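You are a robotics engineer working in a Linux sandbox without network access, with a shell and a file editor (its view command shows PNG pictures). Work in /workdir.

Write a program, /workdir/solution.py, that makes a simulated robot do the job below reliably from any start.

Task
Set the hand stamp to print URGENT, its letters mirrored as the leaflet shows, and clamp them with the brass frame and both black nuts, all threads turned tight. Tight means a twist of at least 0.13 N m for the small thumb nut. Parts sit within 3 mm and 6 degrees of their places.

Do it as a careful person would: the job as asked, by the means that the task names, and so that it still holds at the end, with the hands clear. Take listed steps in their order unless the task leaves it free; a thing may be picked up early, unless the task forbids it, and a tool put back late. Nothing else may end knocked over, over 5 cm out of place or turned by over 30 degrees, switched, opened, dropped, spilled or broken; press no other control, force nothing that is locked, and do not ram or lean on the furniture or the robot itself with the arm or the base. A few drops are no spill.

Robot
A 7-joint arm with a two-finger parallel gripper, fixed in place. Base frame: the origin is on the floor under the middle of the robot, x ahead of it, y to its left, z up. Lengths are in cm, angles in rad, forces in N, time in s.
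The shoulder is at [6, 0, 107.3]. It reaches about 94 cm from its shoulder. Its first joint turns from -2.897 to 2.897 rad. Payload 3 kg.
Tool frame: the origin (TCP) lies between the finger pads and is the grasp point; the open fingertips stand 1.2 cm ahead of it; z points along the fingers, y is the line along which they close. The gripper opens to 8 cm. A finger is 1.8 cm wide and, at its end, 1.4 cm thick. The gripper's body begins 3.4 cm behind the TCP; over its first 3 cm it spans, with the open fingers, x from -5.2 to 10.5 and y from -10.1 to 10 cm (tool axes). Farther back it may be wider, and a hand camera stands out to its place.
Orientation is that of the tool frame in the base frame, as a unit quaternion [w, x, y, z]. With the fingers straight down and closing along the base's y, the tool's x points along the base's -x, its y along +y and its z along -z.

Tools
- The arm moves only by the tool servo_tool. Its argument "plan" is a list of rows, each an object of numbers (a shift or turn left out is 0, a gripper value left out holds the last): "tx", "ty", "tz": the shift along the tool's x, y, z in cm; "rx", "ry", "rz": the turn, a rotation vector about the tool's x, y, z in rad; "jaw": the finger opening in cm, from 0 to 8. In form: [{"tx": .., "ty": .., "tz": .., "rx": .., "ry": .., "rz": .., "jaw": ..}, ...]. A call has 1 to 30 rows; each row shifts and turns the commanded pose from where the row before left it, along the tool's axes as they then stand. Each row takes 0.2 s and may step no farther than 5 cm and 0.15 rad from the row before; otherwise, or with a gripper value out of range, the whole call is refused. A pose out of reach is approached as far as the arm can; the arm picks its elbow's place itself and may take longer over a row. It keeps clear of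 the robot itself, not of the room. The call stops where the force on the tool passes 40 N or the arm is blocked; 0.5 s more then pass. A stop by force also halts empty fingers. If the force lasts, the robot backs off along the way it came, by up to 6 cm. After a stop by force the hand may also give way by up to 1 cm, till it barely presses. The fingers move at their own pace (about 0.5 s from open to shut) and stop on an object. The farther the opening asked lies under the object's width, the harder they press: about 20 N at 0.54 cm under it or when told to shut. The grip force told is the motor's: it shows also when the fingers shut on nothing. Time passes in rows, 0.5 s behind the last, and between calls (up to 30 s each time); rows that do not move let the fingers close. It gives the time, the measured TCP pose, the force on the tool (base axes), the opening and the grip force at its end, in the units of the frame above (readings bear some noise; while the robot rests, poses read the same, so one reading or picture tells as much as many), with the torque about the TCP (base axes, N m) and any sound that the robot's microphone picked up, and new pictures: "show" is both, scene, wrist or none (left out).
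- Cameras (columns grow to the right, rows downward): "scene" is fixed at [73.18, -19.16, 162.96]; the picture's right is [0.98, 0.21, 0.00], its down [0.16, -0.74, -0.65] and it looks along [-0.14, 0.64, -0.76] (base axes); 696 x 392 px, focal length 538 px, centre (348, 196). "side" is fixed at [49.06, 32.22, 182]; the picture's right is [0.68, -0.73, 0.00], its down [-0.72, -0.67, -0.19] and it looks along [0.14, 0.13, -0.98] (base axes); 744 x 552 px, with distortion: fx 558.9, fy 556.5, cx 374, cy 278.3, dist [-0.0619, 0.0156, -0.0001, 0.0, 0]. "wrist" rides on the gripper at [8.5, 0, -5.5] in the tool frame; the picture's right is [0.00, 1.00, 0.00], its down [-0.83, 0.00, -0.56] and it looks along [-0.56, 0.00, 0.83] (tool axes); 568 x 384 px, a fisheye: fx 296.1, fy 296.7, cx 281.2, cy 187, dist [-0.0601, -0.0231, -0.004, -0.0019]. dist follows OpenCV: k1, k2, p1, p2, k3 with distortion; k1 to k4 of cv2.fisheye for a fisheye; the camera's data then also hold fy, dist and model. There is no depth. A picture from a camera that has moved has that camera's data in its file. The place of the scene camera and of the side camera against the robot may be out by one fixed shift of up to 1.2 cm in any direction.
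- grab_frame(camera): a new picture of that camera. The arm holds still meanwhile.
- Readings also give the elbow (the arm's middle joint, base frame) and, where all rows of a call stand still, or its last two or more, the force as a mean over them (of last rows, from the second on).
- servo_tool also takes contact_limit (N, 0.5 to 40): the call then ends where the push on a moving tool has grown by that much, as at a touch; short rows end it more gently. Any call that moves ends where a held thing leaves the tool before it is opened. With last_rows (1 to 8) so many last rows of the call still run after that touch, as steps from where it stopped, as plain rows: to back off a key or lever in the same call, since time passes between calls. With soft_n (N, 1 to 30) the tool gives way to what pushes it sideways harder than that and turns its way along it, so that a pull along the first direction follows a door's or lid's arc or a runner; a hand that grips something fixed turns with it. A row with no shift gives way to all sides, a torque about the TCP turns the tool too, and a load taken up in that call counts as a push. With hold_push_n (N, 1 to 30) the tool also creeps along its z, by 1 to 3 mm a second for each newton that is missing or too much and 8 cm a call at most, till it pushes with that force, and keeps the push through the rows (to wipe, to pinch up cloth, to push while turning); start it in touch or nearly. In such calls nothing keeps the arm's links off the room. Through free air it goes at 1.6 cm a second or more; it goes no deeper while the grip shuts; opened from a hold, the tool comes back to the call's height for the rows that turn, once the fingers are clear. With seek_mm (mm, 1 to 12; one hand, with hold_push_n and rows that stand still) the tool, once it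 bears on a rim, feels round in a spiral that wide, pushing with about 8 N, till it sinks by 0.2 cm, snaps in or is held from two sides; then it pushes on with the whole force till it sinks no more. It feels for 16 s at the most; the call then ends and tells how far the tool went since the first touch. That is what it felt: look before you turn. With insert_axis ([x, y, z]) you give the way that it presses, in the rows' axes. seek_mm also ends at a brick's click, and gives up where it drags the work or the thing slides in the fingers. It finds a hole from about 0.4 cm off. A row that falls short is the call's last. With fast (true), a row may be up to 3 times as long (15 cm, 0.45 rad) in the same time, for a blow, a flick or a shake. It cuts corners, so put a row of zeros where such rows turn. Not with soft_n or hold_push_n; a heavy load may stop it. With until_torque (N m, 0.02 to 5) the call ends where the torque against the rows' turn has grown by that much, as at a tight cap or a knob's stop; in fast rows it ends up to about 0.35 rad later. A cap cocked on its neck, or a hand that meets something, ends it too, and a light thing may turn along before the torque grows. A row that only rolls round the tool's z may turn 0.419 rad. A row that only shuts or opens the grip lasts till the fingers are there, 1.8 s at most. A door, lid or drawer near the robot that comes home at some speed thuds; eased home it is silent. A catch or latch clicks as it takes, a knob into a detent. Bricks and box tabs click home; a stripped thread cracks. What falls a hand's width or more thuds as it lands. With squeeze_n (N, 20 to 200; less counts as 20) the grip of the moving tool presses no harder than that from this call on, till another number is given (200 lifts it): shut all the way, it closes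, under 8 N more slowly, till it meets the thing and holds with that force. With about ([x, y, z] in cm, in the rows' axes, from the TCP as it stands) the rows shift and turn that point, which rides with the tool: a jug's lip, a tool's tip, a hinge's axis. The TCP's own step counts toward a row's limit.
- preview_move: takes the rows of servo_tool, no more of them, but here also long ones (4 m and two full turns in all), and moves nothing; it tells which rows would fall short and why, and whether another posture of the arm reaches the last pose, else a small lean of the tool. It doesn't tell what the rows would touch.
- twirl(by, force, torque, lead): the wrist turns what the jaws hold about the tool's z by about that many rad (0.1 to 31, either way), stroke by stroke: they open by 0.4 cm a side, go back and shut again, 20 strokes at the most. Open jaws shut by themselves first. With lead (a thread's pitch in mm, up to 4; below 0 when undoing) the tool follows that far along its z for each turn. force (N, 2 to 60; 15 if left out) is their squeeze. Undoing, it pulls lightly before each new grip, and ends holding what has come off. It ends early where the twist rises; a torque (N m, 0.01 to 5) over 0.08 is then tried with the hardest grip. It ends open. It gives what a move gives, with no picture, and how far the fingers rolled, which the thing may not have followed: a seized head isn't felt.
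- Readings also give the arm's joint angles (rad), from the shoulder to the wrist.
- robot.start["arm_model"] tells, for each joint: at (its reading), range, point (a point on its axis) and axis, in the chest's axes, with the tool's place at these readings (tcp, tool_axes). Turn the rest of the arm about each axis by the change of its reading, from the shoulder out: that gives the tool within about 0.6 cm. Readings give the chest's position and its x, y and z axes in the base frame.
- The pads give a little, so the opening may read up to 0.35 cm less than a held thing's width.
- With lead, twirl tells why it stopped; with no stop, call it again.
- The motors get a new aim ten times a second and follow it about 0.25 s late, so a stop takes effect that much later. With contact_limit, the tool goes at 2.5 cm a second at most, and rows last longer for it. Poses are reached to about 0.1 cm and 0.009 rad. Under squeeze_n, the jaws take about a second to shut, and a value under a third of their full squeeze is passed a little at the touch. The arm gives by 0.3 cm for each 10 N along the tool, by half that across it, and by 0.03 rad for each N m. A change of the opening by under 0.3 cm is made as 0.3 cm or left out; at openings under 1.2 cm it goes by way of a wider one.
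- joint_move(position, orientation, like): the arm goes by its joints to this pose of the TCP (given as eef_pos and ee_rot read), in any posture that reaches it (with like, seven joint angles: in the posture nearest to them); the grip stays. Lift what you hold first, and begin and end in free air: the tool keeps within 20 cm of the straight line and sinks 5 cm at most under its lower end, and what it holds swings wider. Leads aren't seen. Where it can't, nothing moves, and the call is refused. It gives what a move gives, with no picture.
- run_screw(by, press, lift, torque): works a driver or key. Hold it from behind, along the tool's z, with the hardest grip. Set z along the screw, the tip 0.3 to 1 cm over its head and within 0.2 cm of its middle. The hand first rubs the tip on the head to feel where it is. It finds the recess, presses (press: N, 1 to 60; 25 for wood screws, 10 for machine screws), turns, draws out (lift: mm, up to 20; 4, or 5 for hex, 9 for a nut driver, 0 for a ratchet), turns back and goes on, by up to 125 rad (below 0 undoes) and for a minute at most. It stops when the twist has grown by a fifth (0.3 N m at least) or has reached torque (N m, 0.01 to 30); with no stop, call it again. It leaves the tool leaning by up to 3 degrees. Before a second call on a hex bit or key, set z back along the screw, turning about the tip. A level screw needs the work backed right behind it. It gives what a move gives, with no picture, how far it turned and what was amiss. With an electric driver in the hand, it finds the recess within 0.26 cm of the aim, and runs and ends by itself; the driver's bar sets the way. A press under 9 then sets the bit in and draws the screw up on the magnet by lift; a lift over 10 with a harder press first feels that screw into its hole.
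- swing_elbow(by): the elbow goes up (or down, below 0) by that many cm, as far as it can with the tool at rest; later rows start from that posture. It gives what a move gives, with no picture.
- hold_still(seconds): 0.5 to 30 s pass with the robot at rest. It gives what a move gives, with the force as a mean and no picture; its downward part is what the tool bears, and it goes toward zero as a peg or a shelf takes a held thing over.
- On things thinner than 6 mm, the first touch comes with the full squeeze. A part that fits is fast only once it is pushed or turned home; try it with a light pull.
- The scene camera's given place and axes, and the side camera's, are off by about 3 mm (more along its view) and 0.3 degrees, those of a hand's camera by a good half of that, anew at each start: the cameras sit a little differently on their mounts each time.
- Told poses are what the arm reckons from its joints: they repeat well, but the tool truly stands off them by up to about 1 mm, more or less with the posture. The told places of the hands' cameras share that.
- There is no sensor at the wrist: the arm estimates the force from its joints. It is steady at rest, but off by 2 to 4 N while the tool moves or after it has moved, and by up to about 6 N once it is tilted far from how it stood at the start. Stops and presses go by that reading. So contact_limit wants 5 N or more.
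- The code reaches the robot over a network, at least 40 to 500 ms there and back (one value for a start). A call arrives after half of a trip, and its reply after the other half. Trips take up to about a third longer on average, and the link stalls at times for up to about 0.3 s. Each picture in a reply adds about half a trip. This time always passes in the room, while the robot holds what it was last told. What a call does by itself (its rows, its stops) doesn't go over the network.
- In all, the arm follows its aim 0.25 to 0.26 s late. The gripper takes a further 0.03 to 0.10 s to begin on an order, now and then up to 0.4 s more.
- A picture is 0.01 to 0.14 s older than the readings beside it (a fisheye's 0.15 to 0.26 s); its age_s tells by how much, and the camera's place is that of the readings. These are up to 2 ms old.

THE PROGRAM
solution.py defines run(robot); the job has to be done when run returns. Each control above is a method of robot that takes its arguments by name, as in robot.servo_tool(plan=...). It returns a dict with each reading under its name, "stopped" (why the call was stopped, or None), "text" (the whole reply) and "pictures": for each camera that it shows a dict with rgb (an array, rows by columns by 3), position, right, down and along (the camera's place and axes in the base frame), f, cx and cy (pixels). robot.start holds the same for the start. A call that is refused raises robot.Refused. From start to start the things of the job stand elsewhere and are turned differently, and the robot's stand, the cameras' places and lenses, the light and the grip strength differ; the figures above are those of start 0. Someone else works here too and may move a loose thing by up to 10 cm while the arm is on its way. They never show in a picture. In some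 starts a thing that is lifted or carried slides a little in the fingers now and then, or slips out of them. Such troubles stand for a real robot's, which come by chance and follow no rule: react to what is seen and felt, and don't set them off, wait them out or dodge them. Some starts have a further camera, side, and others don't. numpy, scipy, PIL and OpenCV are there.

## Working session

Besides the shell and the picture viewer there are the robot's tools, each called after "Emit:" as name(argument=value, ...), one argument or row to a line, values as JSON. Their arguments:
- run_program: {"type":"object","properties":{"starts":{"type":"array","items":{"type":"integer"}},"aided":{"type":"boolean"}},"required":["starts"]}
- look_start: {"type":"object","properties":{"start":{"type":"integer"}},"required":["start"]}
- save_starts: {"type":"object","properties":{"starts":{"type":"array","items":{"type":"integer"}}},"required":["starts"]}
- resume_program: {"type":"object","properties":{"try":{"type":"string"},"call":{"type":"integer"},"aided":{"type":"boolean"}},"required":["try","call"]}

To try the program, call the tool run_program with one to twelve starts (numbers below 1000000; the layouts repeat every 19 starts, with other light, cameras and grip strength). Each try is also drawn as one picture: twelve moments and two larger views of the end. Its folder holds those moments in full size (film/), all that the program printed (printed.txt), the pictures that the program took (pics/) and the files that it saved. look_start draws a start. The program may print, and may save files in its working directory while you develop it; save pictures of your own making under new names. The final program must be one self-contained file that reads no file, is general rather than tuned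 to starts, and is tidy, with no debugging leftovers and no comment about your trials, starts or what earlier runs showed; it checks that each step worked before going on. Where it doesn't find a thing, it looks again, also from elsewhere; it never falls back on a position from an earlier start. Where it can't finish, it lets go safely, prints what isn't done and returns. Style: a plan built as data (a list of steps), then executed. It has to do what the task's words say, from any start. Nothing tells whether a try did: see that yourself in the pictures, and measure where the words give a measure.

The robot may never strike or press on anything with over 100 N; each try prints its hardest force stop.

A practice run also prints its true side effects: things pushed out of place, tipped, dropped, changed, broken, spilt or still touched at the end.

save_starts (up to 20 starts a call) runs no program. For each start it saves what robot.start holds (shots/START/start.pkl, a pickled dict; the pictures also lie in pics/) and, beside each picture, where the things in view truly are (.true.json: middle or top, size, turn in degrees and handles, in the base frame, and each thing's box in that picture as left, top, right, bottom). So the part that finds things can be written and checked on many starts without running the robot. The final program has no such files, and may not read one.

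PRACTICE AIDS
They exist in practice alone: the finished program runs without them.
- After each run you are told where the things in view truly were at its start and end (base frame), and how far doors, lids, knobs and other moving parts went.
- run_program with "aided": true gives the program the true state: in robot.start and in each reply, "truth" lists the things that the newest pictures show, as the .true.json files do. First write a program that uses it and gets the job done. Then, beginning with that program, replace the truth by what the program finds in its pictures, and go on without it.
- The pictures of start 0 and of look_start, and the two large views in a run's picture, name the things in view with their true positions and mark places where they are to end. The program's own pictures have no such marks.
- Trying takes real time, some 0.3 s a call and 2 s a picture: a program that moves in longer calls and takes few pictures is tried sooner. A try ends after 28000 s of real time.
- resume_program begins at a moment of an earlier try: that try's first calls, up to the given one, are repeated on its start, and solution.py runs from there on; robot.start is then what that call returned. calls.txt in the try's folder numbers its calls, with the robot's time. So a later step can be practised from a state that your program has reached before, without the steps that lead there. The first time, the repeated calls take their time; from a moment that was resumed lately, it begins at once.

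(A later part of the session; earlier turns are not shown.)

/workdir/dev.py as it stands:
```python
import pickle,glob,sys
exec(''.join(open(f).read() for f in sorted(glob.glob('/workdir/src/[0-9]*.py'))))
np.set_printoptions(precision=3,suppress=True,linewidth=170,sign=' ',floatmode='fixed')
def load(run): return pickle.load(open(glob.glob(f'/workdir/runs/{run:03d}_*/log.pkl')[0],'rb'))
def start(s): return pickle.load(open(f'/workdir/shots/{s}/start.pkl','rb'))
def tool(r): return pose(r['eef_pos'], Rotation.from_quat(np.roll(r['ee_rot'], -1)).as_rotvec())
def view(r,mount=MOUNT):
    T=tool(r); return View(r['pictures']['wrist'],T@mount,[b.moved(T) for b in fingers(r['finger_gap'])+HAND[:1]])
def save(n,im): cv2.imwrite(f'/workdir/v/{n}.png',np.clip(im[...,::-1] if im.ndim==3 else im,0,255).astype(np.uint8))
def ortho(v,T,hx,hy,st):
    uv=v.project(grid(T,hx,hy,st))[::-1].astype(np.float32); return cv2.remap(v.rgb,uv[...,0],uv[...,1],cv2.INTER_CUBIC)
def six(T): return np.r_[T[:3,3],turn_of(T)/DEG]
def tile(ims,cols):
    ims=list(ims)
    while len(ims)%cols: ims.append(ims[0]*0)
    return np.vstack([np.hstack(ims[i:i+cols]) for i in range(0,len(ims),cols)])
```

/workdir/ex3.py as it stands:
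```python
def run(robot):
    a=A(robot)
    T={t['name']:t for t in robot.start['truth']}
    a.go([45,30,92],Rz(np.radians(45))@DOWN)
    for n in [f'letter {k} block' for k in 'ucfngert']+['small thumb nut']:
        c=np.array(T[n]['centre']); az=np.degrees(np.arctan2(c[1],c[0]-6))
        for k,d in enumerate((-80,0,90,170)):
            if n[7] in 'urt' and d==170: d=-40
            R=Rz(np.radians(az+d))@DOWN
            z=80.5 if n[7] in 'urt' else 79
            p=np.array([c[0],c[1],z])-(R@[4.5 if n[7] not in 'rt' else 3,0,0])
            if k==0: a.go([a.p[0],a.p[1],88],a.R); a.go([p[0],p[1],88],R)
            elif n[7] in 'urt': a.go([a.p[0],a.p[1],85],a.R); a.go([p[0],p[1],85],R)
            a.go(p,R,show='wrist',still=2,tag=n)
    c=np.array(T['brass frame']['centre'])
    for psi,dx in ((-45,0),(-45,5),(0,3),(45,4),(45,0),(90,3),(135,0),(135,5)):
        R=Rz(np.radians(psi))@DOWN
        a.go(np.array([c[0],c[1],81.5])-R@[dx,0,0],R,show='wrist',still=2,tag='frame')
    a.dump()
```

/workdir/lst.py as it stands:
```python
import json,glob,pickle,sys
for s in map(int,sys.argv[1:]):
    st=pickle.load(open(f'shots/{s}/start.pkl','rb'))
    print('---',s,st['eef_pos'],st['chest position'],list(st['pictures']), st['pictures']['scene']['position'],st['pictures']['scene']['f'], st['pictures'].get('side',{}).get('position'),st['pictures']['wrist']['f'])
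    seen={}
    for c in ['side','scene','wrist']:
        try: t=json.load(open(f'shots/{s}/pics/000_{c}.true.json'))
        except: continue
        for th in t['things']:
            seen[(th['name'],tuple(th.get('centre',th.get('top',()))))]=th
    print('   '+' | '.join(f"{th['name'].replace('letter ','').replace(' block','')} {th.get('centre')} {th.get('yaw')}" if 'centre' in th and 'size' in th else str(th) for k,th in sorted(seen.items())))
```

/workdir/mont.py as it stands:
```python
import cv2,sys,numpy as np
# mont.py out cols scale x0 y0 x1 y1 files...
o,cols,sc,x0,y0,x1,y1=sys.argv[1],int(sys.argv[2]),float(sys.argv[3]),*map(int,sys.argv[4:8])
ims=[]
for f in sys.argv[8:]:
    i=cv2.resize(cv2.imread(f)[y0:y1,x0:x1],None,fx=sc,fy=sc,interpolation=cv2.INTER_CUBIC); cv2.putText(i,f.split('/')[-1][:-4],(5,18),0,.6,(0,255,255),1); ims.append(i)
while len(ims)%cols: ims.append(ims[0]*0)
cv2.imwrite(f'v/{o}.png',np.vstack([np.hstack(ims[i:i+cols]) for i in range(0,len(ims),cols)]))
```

```bash
cd /workdir && P=runs/005_start14/pics; python3 mont.py a 3 1 0 0 568 384 $P/004_wrist.png $P/007_wrist.png $P/093_wrist.png 2>/dev/null; python3 mont.py a 3 1 0 0 568 384 $P/004_wrist.png $P/091_wrist.png $P/104_wrist.png $P/113_wrist.png $P/116_wrist.png $P/119_wrist.png $P/120_wrist.png $P/123_wrist.png $P/125_wrist.png; python3 lst.py $(seq 0 18) | grep -v '^---' | sed -e 's/, 75.2\]/]/g' -e 's/small thumb //g' | cut -c1-520
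```

```text
   brass frame [79.7, 33.0, 75.6] -50.0 | e [63.8, 28.1] 162.0 | g [55.5, 48.9] 40.0 | n [59.7, 36.6] 71.0 | r [45.9, 49.6] 140.0 | t [67.2, 35.5] -169.0 | u [65.1, 45.1] 155.0 | nut [68.0, 26.3, 74.5] 72.0 | nut [72.3, 43.6, 74.5] 110.0
   brass frame [59.6, 29.5, 75.6] -34.0 | frame rest [59.6, 29.5, 74.7] -34.0 | e [50.2, 28.5] -24.0 | g [69.1, 30.1] -14.0 | n [48.4, 24.4] -145.0 | r [54.9, 23.4] 63.0 | t [31.0, 44.8] -143.0 | u [32.4, 51.9] 103.0 | postcard [72.8, 7.8, 75.4] -45.0 | sender label [81.7, 24.0, 80.5] 45.0 | nut [41.9, 27.6, 74.5] 112.0 | nut [46.7, 36.7, 74.5] -86.0
   brass frame [38.6, 41.3, 75.6] 7.0 | c [25.1, 46.0] -4.0 | e [20.7, 46.1] -178.0 | f [19.3, 38.5] 6.0 | g [36.5, 50.0] 35.0 | n [18.5, 61.9] -126.0 | r [23.7, 36.6] -73.0 | t [35.8, 34.1] -145.0 | u [9.8, 49.6] -52.0 | nut [25.4, 52.5, 74.5] 33.0 | nut [51.9, 55.9, 74.5] 137.0 | stamp holder [33.5, 59.5, 79.5] 0.0
   brass frame [64.2, 19.1, 75.6] -74.0 | e [54.9, 33.2] 152.0 | g [80.9, 29.7] 158.0 | n [51.1, 52.4] 58.0 | r [48.6, 46.9] -99.0 | t [31.9, 36.2] 139.0 | u [41.9, 26.9] -97.0 | nut [45.9, 34.1, 74.5] 104.0 | nut [56.6, 13.8, 74.5] 113.0
   brass frame [61.7, 37.8, 75.6] -62.0 | frame rest [61.7, 37.8, 74.7] -62.0 | c [50.3, 50.1] -49.0 | e [48.9, 42.1] -60.0 | f [40.9, 48.9] -39.0 | g [37.0, 60.2] 153.0 | n [45.4, 34.8] 31.0 | r [56.8, 49.9] -55.0 | t [44.8, 44.9] -155.0 | u [44.3, 59.7] 130.0 | nut [59.2, 26.0, 74.5] 142.0 | nut [66.3, 24.5, 74.5] -70.0
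   brass frame [64.7, 25.2, 75.6] -46.0 | e [33.4, 43.4] -163.0 | g [50.2, 24.7] 88.0 | n [54.9, 20.3] -50.0 | r [46.4, 50.4] 132.0 | t [55.6, 37.2] -57.0 | u [64.7, 15.0] -73.0 | postcard [76.4, 4.2, 75.4] -45.0 | nut [50.1, 36.5, 74.5] -84.0 | nut [53.3, 32.0, 74.5] 54.0
   brass frame [53.5, 41.4, 75.6] -32.0 | frame rest [53.5, 41.4, 74.7] -32.0 | c [43.2, 50.1] -49.0 | e [39.6, 55.9] 66.0 | f [33.8, 48.9] -39.0 | g [59.6, 23.8] -33.0 | n [64.6, 29.2] 82.0 | r [52.0, 30.7] 19.0 | t [42.4, 36.1] 147.0 | u [35.2, 44.3] 77.0 | nut [38.3, 39.2, 74.5] 30.0 | nut [47.1, 62.2, 74.5] 77.0
   brass frame [54.4, 35.4, 75.6] -23.0 | c [39.7, 46.6] -49.0 | e [50.6, 18.9] -112.0 | f [30.3, 45.4] -39.0 | g [34.4, 43.2] -109.0 | n [48.4, 47.7] -81.0 | r [43.3, 28.4] 103.0 | t [34.7, 33.1] 111.0 | u [38.3, 65.0] 174.0 | red tape gun [23.0, 70.2, 76.9] 55.0 | nut [26.9, 55.7, 74.5] 163.0 | nut [53.9, 24.2, 74.5] 8.0 | {'name': 'white carton right bottom flap', 'centre': [0.0, 79.2, 74.4], 'handles': [[-3.8, 78.8, 74.4]], 'moves': 'turns', 'axis': [-0.71, 0.71, -0.03], 'pivot': [2.7, 81.9, 74.4], 'now': -0.0,
   brass frame [61.5, 31.6, 75.6] -24.0 | e [58.9, 22.6] 7.0 | f [37.3, 45.4] -39.0 | g [50.2, 53.3] -66.0 | n [38.0, 35.0] -168.0 | r [41.4, 59.4] -66.0 | t [51.6, 38.3] 130.0 | u [53.9, 43.7] 175.0 | nut [43.7, 38.3, 74.5] 129.0 | nut [49.3, 41.4, 74.5] 27.0
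   brass frame [66.8, 28.4, 75.6] -40.0 | frame rest [66.8, 28.4, 74.7] -40.0 | c [50.3, 43.1] -49.0 | e [47.5, 35.7] -74.0 | f [40.9, 41.9] -39.0 | g [37.7, 35.6] -57.0 | n [44.2, 30.9] 170.0 | r [52.9, 26.4] 55.0 | t [59.4, 18.7] -145.0 | u [62.6, 40.9] -56.0 | nut [63.5, 22.9, 74.5] 78.0 | nut [67.7, 19.2, 74.5] 34.0 | stamp holder [65.8, 46.7, 79.5] -45.0
   brass frame [78.6, 25.0, 75.6] -72.0 | e [59.0, 39.8] -99.0 | g [71.3, 41.7] -172.0 | n [62.5, 35.6] 172.0 | r [66.3, 30.4] 49.0 | t [55.6, 34.5] 115.0 | u [64.3, 51.6] 1.0 | nut [68.1, 36.6, 74.5] 134.0 | nut [69.7, 17.6, 74.5] 29.0
   brass frame [56.5, 21.3, 75.6] -59.0 | frame rest [56.5, 21.3, 74.7] -59.0 | c [46.7, 32.5] -49.0 | e [39.0, 41.4] 108.0 | f [37.3, 31.3] -39.0 | g [59.9, 2.3] -99.0 | n [39.9, 18.0] -120.0 | r [49.8, 41.1] 80.0 | t [62.9, 5.5] 95.0 | u [50.4, 16.3] 124.0 | nut [46.9, 18.3, 74.5] -58.0 | nut [62.2, 26.5, 74.5] -47.0
   brass frame [56.7, 25.5, 75.6] -45.0 | e [50.0, 41.2] -14.0 | f [33.8, 41.9] -39.0 | g [56.3, 34.2] 151.0 | n [28.2, 45.9] -122.0 | r [44.7, 33.4] 27.0 | t [40.2, 31.5] -32.0 | u [61.6, 31.4] -162.0 | nut [40.4, 38.7, 74.5] 101.0 | nut [47.1, 58.5, 74.5] -119.0
   brass frame [73.2, 21.6, 75.6] -45.0 | e [53.3, 46.6] 83.0 | f [47.9, 34.8] -39.0 | g [64.8, 33.2] 82.0 | n [48.0, 29.0] -25.0 | r [82.2, 25.0] 113.0 | t [60.1, 49.0] -2.0 | u [58.5, 42.0] 32.0 | red tape gun [40.7, 59.6, 76.9] 55.0 | nut [57.3, 21.2, 74.5] 52.0 | nut [72.1, 11.3, 74.5] -80.0 | {'name': 'white carton back bottom flap', 'centre': [14.9, 70.8, 75.1], 'handles': [[15.3, 66.2, 75.1]], 'moves': 'turns', 'axis': [0.71, -0.71, 0.0], 'pivot': [17.6, 73.5, 75.1], 'now': 0.0, 'shut_open': [90.0, 0.0], 'bo
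   brass frame [67.2, 26.8, 75.6] -49.0 | frame rest [67.2, 26.8, 74.7] -49.0 | c [53.8, 39.5] -49.0 | e [58.4, 22.7] -180.0 | f [44.4, 38.3] -39.0 | g [53.8, 46.2] 75.0 | n [57.1, 61.0] 104.0 | r [48.9, 55.3] 110.0 | t [46.5, 45.8] -80.0 | u [40.2, 49.4] -45.0 | nut [48.1, 31.0, 74.5] -11.0 | nut [67.2, 12.7, 74.5] 39.0 | stamp holder [69.3, 43.1, 79.5] -45.0
   brass frame [55.1, 24.1, 75.6] -46.0 | frame rest [55.1, 24.1, 74.7] -46.0 | c [46.7, 39.5] -49.0 | e [47.3, 47.7] -15.0 | f [37.3, 38.3] -39.0 | g [44.3, 44.0] 84.0 | n [57.5, 11.4] 89.0 | r [55.9, 39.4] -116.0 | t [32.7, 42.0] -69.0 | u [41.9, 50.9] -51.0 | nut [44.7, 31.2, 74.5] -121.0 | nut [69.0, 21.0, 74.5] -1.0
   brass frame [54.7, 34.7, 75.6] -43.0 | frame rest [54.7, 34.7, 74.7] -43.0 | green seal [81.8, 23.1, 80.6] -45.0 | e [53.4, 16.9] 142.0 | g [53.8, 26.9] 35.0 | n [41.8, 67.5] 75.0 | r [45.2, 64.0] -49.0 | t [35.1, 49.1] -12.0 | u [41.7, 33.5] 128.0 | postcard [69.3, 11.3, 75.4] -45.0 | sender label [78.1, 27.5, 80.5] 45.0 | nut [45.3, 30.7, 74.5] 73.0 | nut [46.0, 46.3, 74.5] 109.0 | warning label [86.3, 19.6, 80.5] 45.0
   brass frame [73.0, 28.5, 75.6] -41.0 | e [75.6, 36.6] 51.0 | g [59.9, 34.5] 89.0 | n [67.3, 25.3] -36.0 | r [57.1, 54.3] -46.0 | t [53.9, 38.4] -32.0 | u [53.2, 57.1] -2.0 | nut [66.4, 45.4, 74.5] 90.0 | nut [72.1, 19.9, 74.5] -157.0
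   brass frame [57.4, 20.0, 75.6] -45.0 | frame rest [57.4, 20.0, 74.7] -45.0 | c [43.2, 36.0] -49.0 | e [51.5, 11.2] 27.0 | f [33.8, 34.8] -39.0 | g [31.7, 28.2] -161.0 | n [31.6, 42.8] -130.0 | r [57.2, 28.0] 54.0 | t [63.1, 24.6] -31.0 | u [44.3, 43.5] 71.0 | nut [38.3, 27.0, 74.5] 21.0 | nut [50.7, 17.2, 74.5] -165.0 | stamp holder [58.7, 39.6, 79.5] -45.0
```

View /workdir/v/a.png

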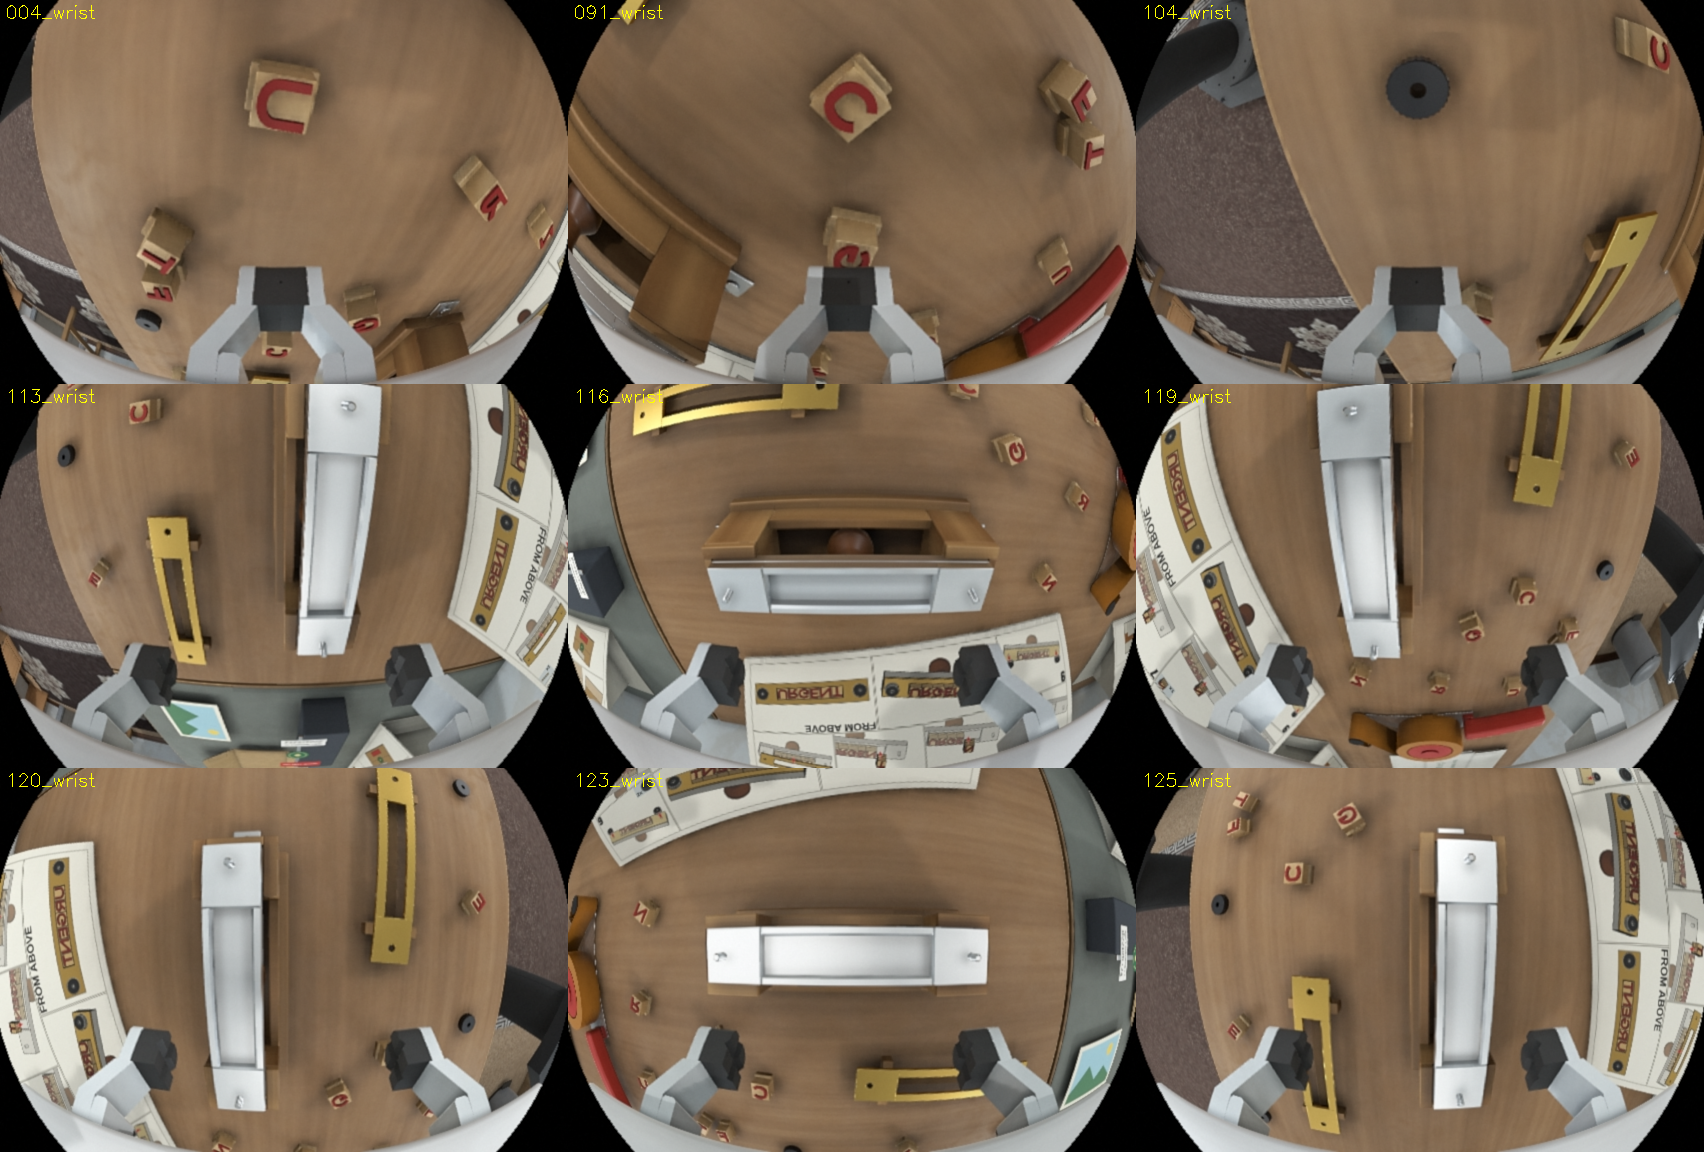

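```bash
cd /workdir && cat m7.py; echo ------; cat m8.py; echo -----; python3 -c "
import pickle
s=pickle.load(open('shots/10/start.pkl','rb')); print(s.keys()); print(s['arm_model'])"
```

```text
from dev import *
from scipy.optimize import least_squares
L=load(5); M=find_mount(start(14)['pictures']['wrist']); M18=find_mount(start(18)['pictures']['wrist']); L4=load(4); L2=load(2)
P={'u':(40.2,49.4,-45),'r':(48.9,55.3,110),'g':(53.8,46.2,75),'e':(58.4,22.7,180),'n':(57.1,61,104),'t':(42.6,40.7,-75),'f':(44.4,38.3,-39),'c':(53.8,39.5,-49)}
TR={'u':(44.3,43.5,71),'r':(57.2,28,54),'g':(31.7,28.2,-161),'e':(51.5,11.2,27),'n':(31.6,42.8,-130),'t':(63.1,24.6,-31),'f':(33.8,34.8,-39),'c':(43.2,36,-49)}
def arc(cx,cy,a,b,t0,t1,n): t=np.radians(np.linspace(t0,t1,n)); return [tuple(p) for p in np.c_[cx+a*np.cos(t),cy+b*np.sin(t)]]
G={'u':[[(-.77,.75)]+arc(0,-.2,.77,.55,180,360,8)+[(.77,.75),(.48,.75)]+arc(0,-.2,.48,.27,360,180,6)+[(-.48,.75)]],
't':[[(-.68,.75),(-.68,.47),(-.145,.47),(-.145,-.75),(.145,-.75),(.145,.47),(.68,.47),(.68,.75)]],
'e':[[(-.62,.75),(-.62,.47),(.33,.47),(.33,.14),(-.48,.14),(-.48,-.14),(.33,-.14),(.33,-.47),(-.62,-.47),(-.62,-.75),(.62,-.75),(.62,.75)]],
'f':[[(-.58,.75),(-.58,.47),(.29,.47),(.29,.14),(-.45,.14),(-.45,-.14),(.29,-.14),(.29,-.75),(.58,-.75),(.58,.75)]],
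'n':[[(-.87,.75),(-.87,-.75),(-.58,-.75),(.58,.33),(.58,-.75),(.87,-.75),(.87,.75),(.58,.75),(-.58,-.33),(-.58,.75)]],
'r':[[(.72,.75)]+arc(-.1,.31,.62,.44,90,250,6)+[(-.15,-.14),(-.72,-.75),(-.36,-.75),(.2,-.14),(.43,-.14),(.43,-.75),(.72,-.75)],[(.43,.47),(.43,.15),(-.1,.15),(-.42,.31),(-.1,.47)]],
'c':[arc(-.03,0,.72,.75,-135,135,11)+arc(-.03,0,.43,.47,135,-135,9)],
'g':[[(-.82,.05)]+arc(0,0,.82,.75,195,500,12)+arc(0,0,.53,.47,500,230,9)+[(-.45,-.22),(0,-.22),(0,.05)]]}
W={'u':1.8,'r':1.7,'g':1.9,'e':1.5,'n':2.0,'t':1.6,'f':1.4,'c':1.8}
out={};ims=[]
for k in P:
    obs=[(view(r,M),at(P[k][0],P[k][1],74,P[k][2]*DEG)) for t,r in L if t==k and 'wrist' in r['pictures']]
    obs+=[(view(r,M18),at(TR[k][0],TR[k][1],74,TR[k][2]*DEG)) for t,r in L4+L2 if t.startswith(f'letter {k} block') and 'wrist' in r['pictures']]
    obs=[(v,T) for v,T in obs if v.sees(put(T,[[0,0,2.4]]),30).all() and np.linalg.norm(v.place-T[:3,3])<15.5]
    loops=[np.array(l) for l in G[k]]; dims=np.array([W[k]/2,.9,2.2,0,0]); Ts=[T for v,T in obs]
    for it in range(5):
        O=Outline(loops,2.4,'red',wall=2.4-dims[2],step=.1,trim=.06)
        B=Outline([np.array(rectangle(*dims[:2]))+dims[3:]],dims[2],'grey',0,step=.1)
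        V=np.vstack(loops); idx=[]; o=0
        for l in loops: idx+=[(o+i,o+(i+1)%len(l)) for i in range(len(l))]; o+=len(l)
        # barycentric of samples
        A=np.zeros((len(O.points),len(V)))
        for j,p in enumerate(O.points[:,:2]):
            best=min(((np.linalg.norm(V[a]+s*(V[b]-V[a])-p),a,b,s) for a,b in idx for s in [np.clip((p-V[a])@(V[b]-V[a])/((V[b]-V[a])**2).sum(),0,1)]))
            A[j,best[1]]=1-best[3]; A[j,best[2]]=best[3]
        ms=[]
        for i,(v,_) in enumerate(obs):
            Ts[i],sh=fit([O],Ts[i],[v],reaches=(6,3,2)); T=Ts[i]; e=put(inv(T),v.place)
            p,ok=O.visible(e); uv,n,s=find_edges(v,'red',1,put(T,p),O.along@T[:3,:3].T,O.out@T[:3,:3].T,2.5); ok&=(s>4)&v.sees(put(T,p))
            okb=~O.covers(B.points-.06*B.out,e)&~O.covers(B.points,e)&v.sees(put(T,B.points))
            uvb,nb,sb=find_edges(v,'grey',0,put(T,B.points),B.along@T[:3,:3].T,B.out@T[:3,:3].T,2.5); okb&=sb>5
            ms.append((v,T,p[:,2]<2.39,uv,n,ok,uvb,nb,okb))
        nv=V.size; U=(B.points[:,:2]-dims[3:])/dims[:2]
        def res(x):
            Vv=V+x[:nv].reshape(-1,2); d=dims+x[nv:nv+5]; r=[]
            for i,(v,T,low,uv,n,ok,uvb,nb,okb) in enumerate(ms):
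                T=T@at(*x[nv+5+3*i:nv+7+3*i],0,x[nv+7+3*i])
                r.append(((v.project(put(T,np.c_[A@Vv,np.where(low,d[2],2.4)]))-uv)*n).sum(1)[ok])
                r.append(((v.project(put(T,np.c_[U*d[:2]+d[3:],np.full(len(U),d[2])]))-uvb)*nb).sum(1)[okb])
            return np.concatenate(r+[x[:nv]/.03*.3,x[nv+3:nv+5]*300])
        s=least_squares(res,np.zeros(nv+5+3*len(ms)),loss='soft_l1',f_scale=.3,max_nfev=8); x=s.x
        Vv=V+x[:nv].reshape(-1,2); dims=dims+x[nv:nv+5]; o=0
        for i,l in enumerate(loops): loops[i]=Vv[o:o+len(l)]; o+=len(l)
    print(k,len(obs),dims[:3]*[2,2,1],np.median(abs(s.fun)).round(3),Vv.min(0),Vv.max(0))
    out[k]=[np.round(l*100).astype(int).ravel().tolist() for l in loops]
    im=np.ascontiguousarray(ortho(obs[-1][0] if k in 'nt' else obs[1][0],(Ts[-1] if k in 'nt' else Ts[1])@at(z=2.4),1.2,1.2,.00625))
    cv2.polylines(im,[np.int32(np.round(l*[160,-160]+192)) for l in loops],True,(0,255,255)); ims.append(im)
pickle.dump(out,open('glyphs.pkl','wb')); save('a',tile(ims,4))
for k in out: print(k,out[k])
------
from dev import *
L=load(5); M=find_mount(start(14)['pictures']['wrist']); M18=find_mount(start(18)['pictures']['wrist']); L4=load(4); L2=load(2); L3=load(3)
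HO=Outline([rectangle(9.3,1.8)],0,'blue')
ims=[]
def ruled(im,hx,hy,st):
    im=np.ascontiguousarray(im)
    for x in (-9.3,-7.9,-5.3,5.3,7.9,9.3): cv2.line(im,(round((x+hx)/st),0),(round((x+hx)/st),14),(255,0,0)); cv2.line(im,(round((x+hx)/st),im.shape[0]//2-3),(round((x+hx)/st),im.shape[0]//2+3),(255,0,0))
    for y in (-1.25,-.95,0,.95,1.25): 
        for x in (0,im.shape[1]//2): cv2.line(im,(x,round((y+hy)/st)),(x+12,round((y+hy)/st)),(255,0,0))
    return im
for r in [r for t,r in L3 if t=='lean 34'][1:]+[L2[1][1],L2[6][1]]:
    v=view(r,M18); T,s=fit([HO],at(58.7,39.6,82.15,-45*DEG),[v],RAISED); print(six(T),s); ims.append(ruled(ortho(v,T,9.6,2,.01),9.6,2,.01))
FO=Outline([rectangle(9.3,1.8)],0,'brass')
for r in [r for t,r in L4 if t=='frame' and 'wrist' in r['pictures']][3:5:2]:
    v=view(r,M18); T,s=fit([FO],at(57.4,20,75.8,-45*DEG),[v],RAISED); print(six(T),s); ims.append(ruled(ortho(v,T,9.6,2,.01),9.6,2,.01))
save('a',tile(ims,1))
from scipy.optimize import minimize
Vs=[view(r,M) for t,r in L if t=='frame' and 'wrist' in r['pictures']]
for v in Vs:
    T,s=fit([FO],at(67.2,26.8,75.8,-49*DEG),[v],RAISED); o=[]
    for name,loop in (('win',rectangle(5.3,.95)[::-1]),('h1',circle(.27,7.9,12)[::-1]),('h2',circle(.27,-7.9,12)[::-1])):
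        O=Outline([loop],0,'brass'); uv,n,st=find_edges(v,'brass',1,put(T,O.points),O.along@T[:3,:3].T,O.out@T[:3,:3].T,4)
        q=put(inv(T),v.on_plane(uv,T[2,3])); ok=v.sees(put(T,O.points))&(st>4)
        if name=='win': o+=[np.median(q[ok&(O.out[:,k]*sg>.9),k]) if (ok&(O.out[:,k]*sg>.9)).any() else 0 for k in (0,1) for sg in (-1,1)]
        elif ok.sum()>8:
            A=np.c_[2*q[ok,:2],np.ones(ok.sum())]; c=np.linalg.lstsq(A,(q[ok,:2]**2).sum(1),rcond=None)[0]; o+=[c[0],c[1],np.sqrt(c[2]+c[0]**2+c[1]**2)]
    print(six(T)[[0,1,2,5]],round(s,2),np.array(o))
Vs=[view(r,M) for t,r in L if t=='nut' and 'wrist' in r['pictures']]
for R in (1.05,1.08,1.1):
    NO=Outline([circle(R)],1,'wood',-1,wall=1); T,s=fit([NO],at(48.1,31,74),Vs,(1,1,.5,0,0,0)); print(R,six(T),s,fit.last[0][6],np.median(abs(fit.last[1])))
save('b',tile([ortho(v,T@at(z=1),1.6,1.6,.01) for v in Vs],5))
-----
dict_keys(['stopped', 'text', 'time_s', 'eef_pos', 'ee_rot', 'ft_force', 'ft_torque', 'finger_gap', 'grasp_force', 'joint angles', 'elbow', 'chest position', 'chest axes', 'pictures', 'arm_model'])
{'at': [0.5236, -0.66584, -0.13038, 2.65953, -0.08831, 1.14668, 0.45623], 'range': [[-2.86234, 2.86234], [-1.72788, 1.72788], [-2.86234, 2.86234], [0.10472, 3.03687], [-2.86234, 2.86234], [-0.57596, 3.12414], [-3.64774, 2.07694]], 'point': [[6.0, 0.0, 0.0], [6.0, 0.0, 0.0], [-10.91, -9.76, 24.85], [-4.8, -7.47, 29.9], [29.95, 8.82, 21.54], [29.95, 8.82, 21.54], [37.83, 12.69, 10.82]], 'axis': [[0.0, 0.0, 1.0], [-0.4999, 0.8661, 0.0], [-0.535, -0.3088, 0.7864], [-0.4071, 0.9098, 0.0803], [0.8172, 0.4021, -0.4128], [-0.4415, 0.8972, -0.0001], [-0.0012, -0.0007, -1.0]], 'slides': [False, False, False, False, False, False, False], 'tcp': [37.82, 12.69, 0.82], 'tool_axes': [[-1.0, -0.0011, 0.0012], [-0.0011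, 1.0, -0.0007], [-0.0012, -0.0007, -1.0]]}
```

```bash
cd /workdir && P=runs/005_start14/pics; python3 mont.py a 2 4 170 20 390 170 $P/004_wrist.png $P/091_wrist.png $P/020_wrist.png $P/063_wrist.png; python3 mont.py b 1 5 130 130 440 260 $P/123_wrist.png $P/116_wrist.png
```

```text
(no output)
```

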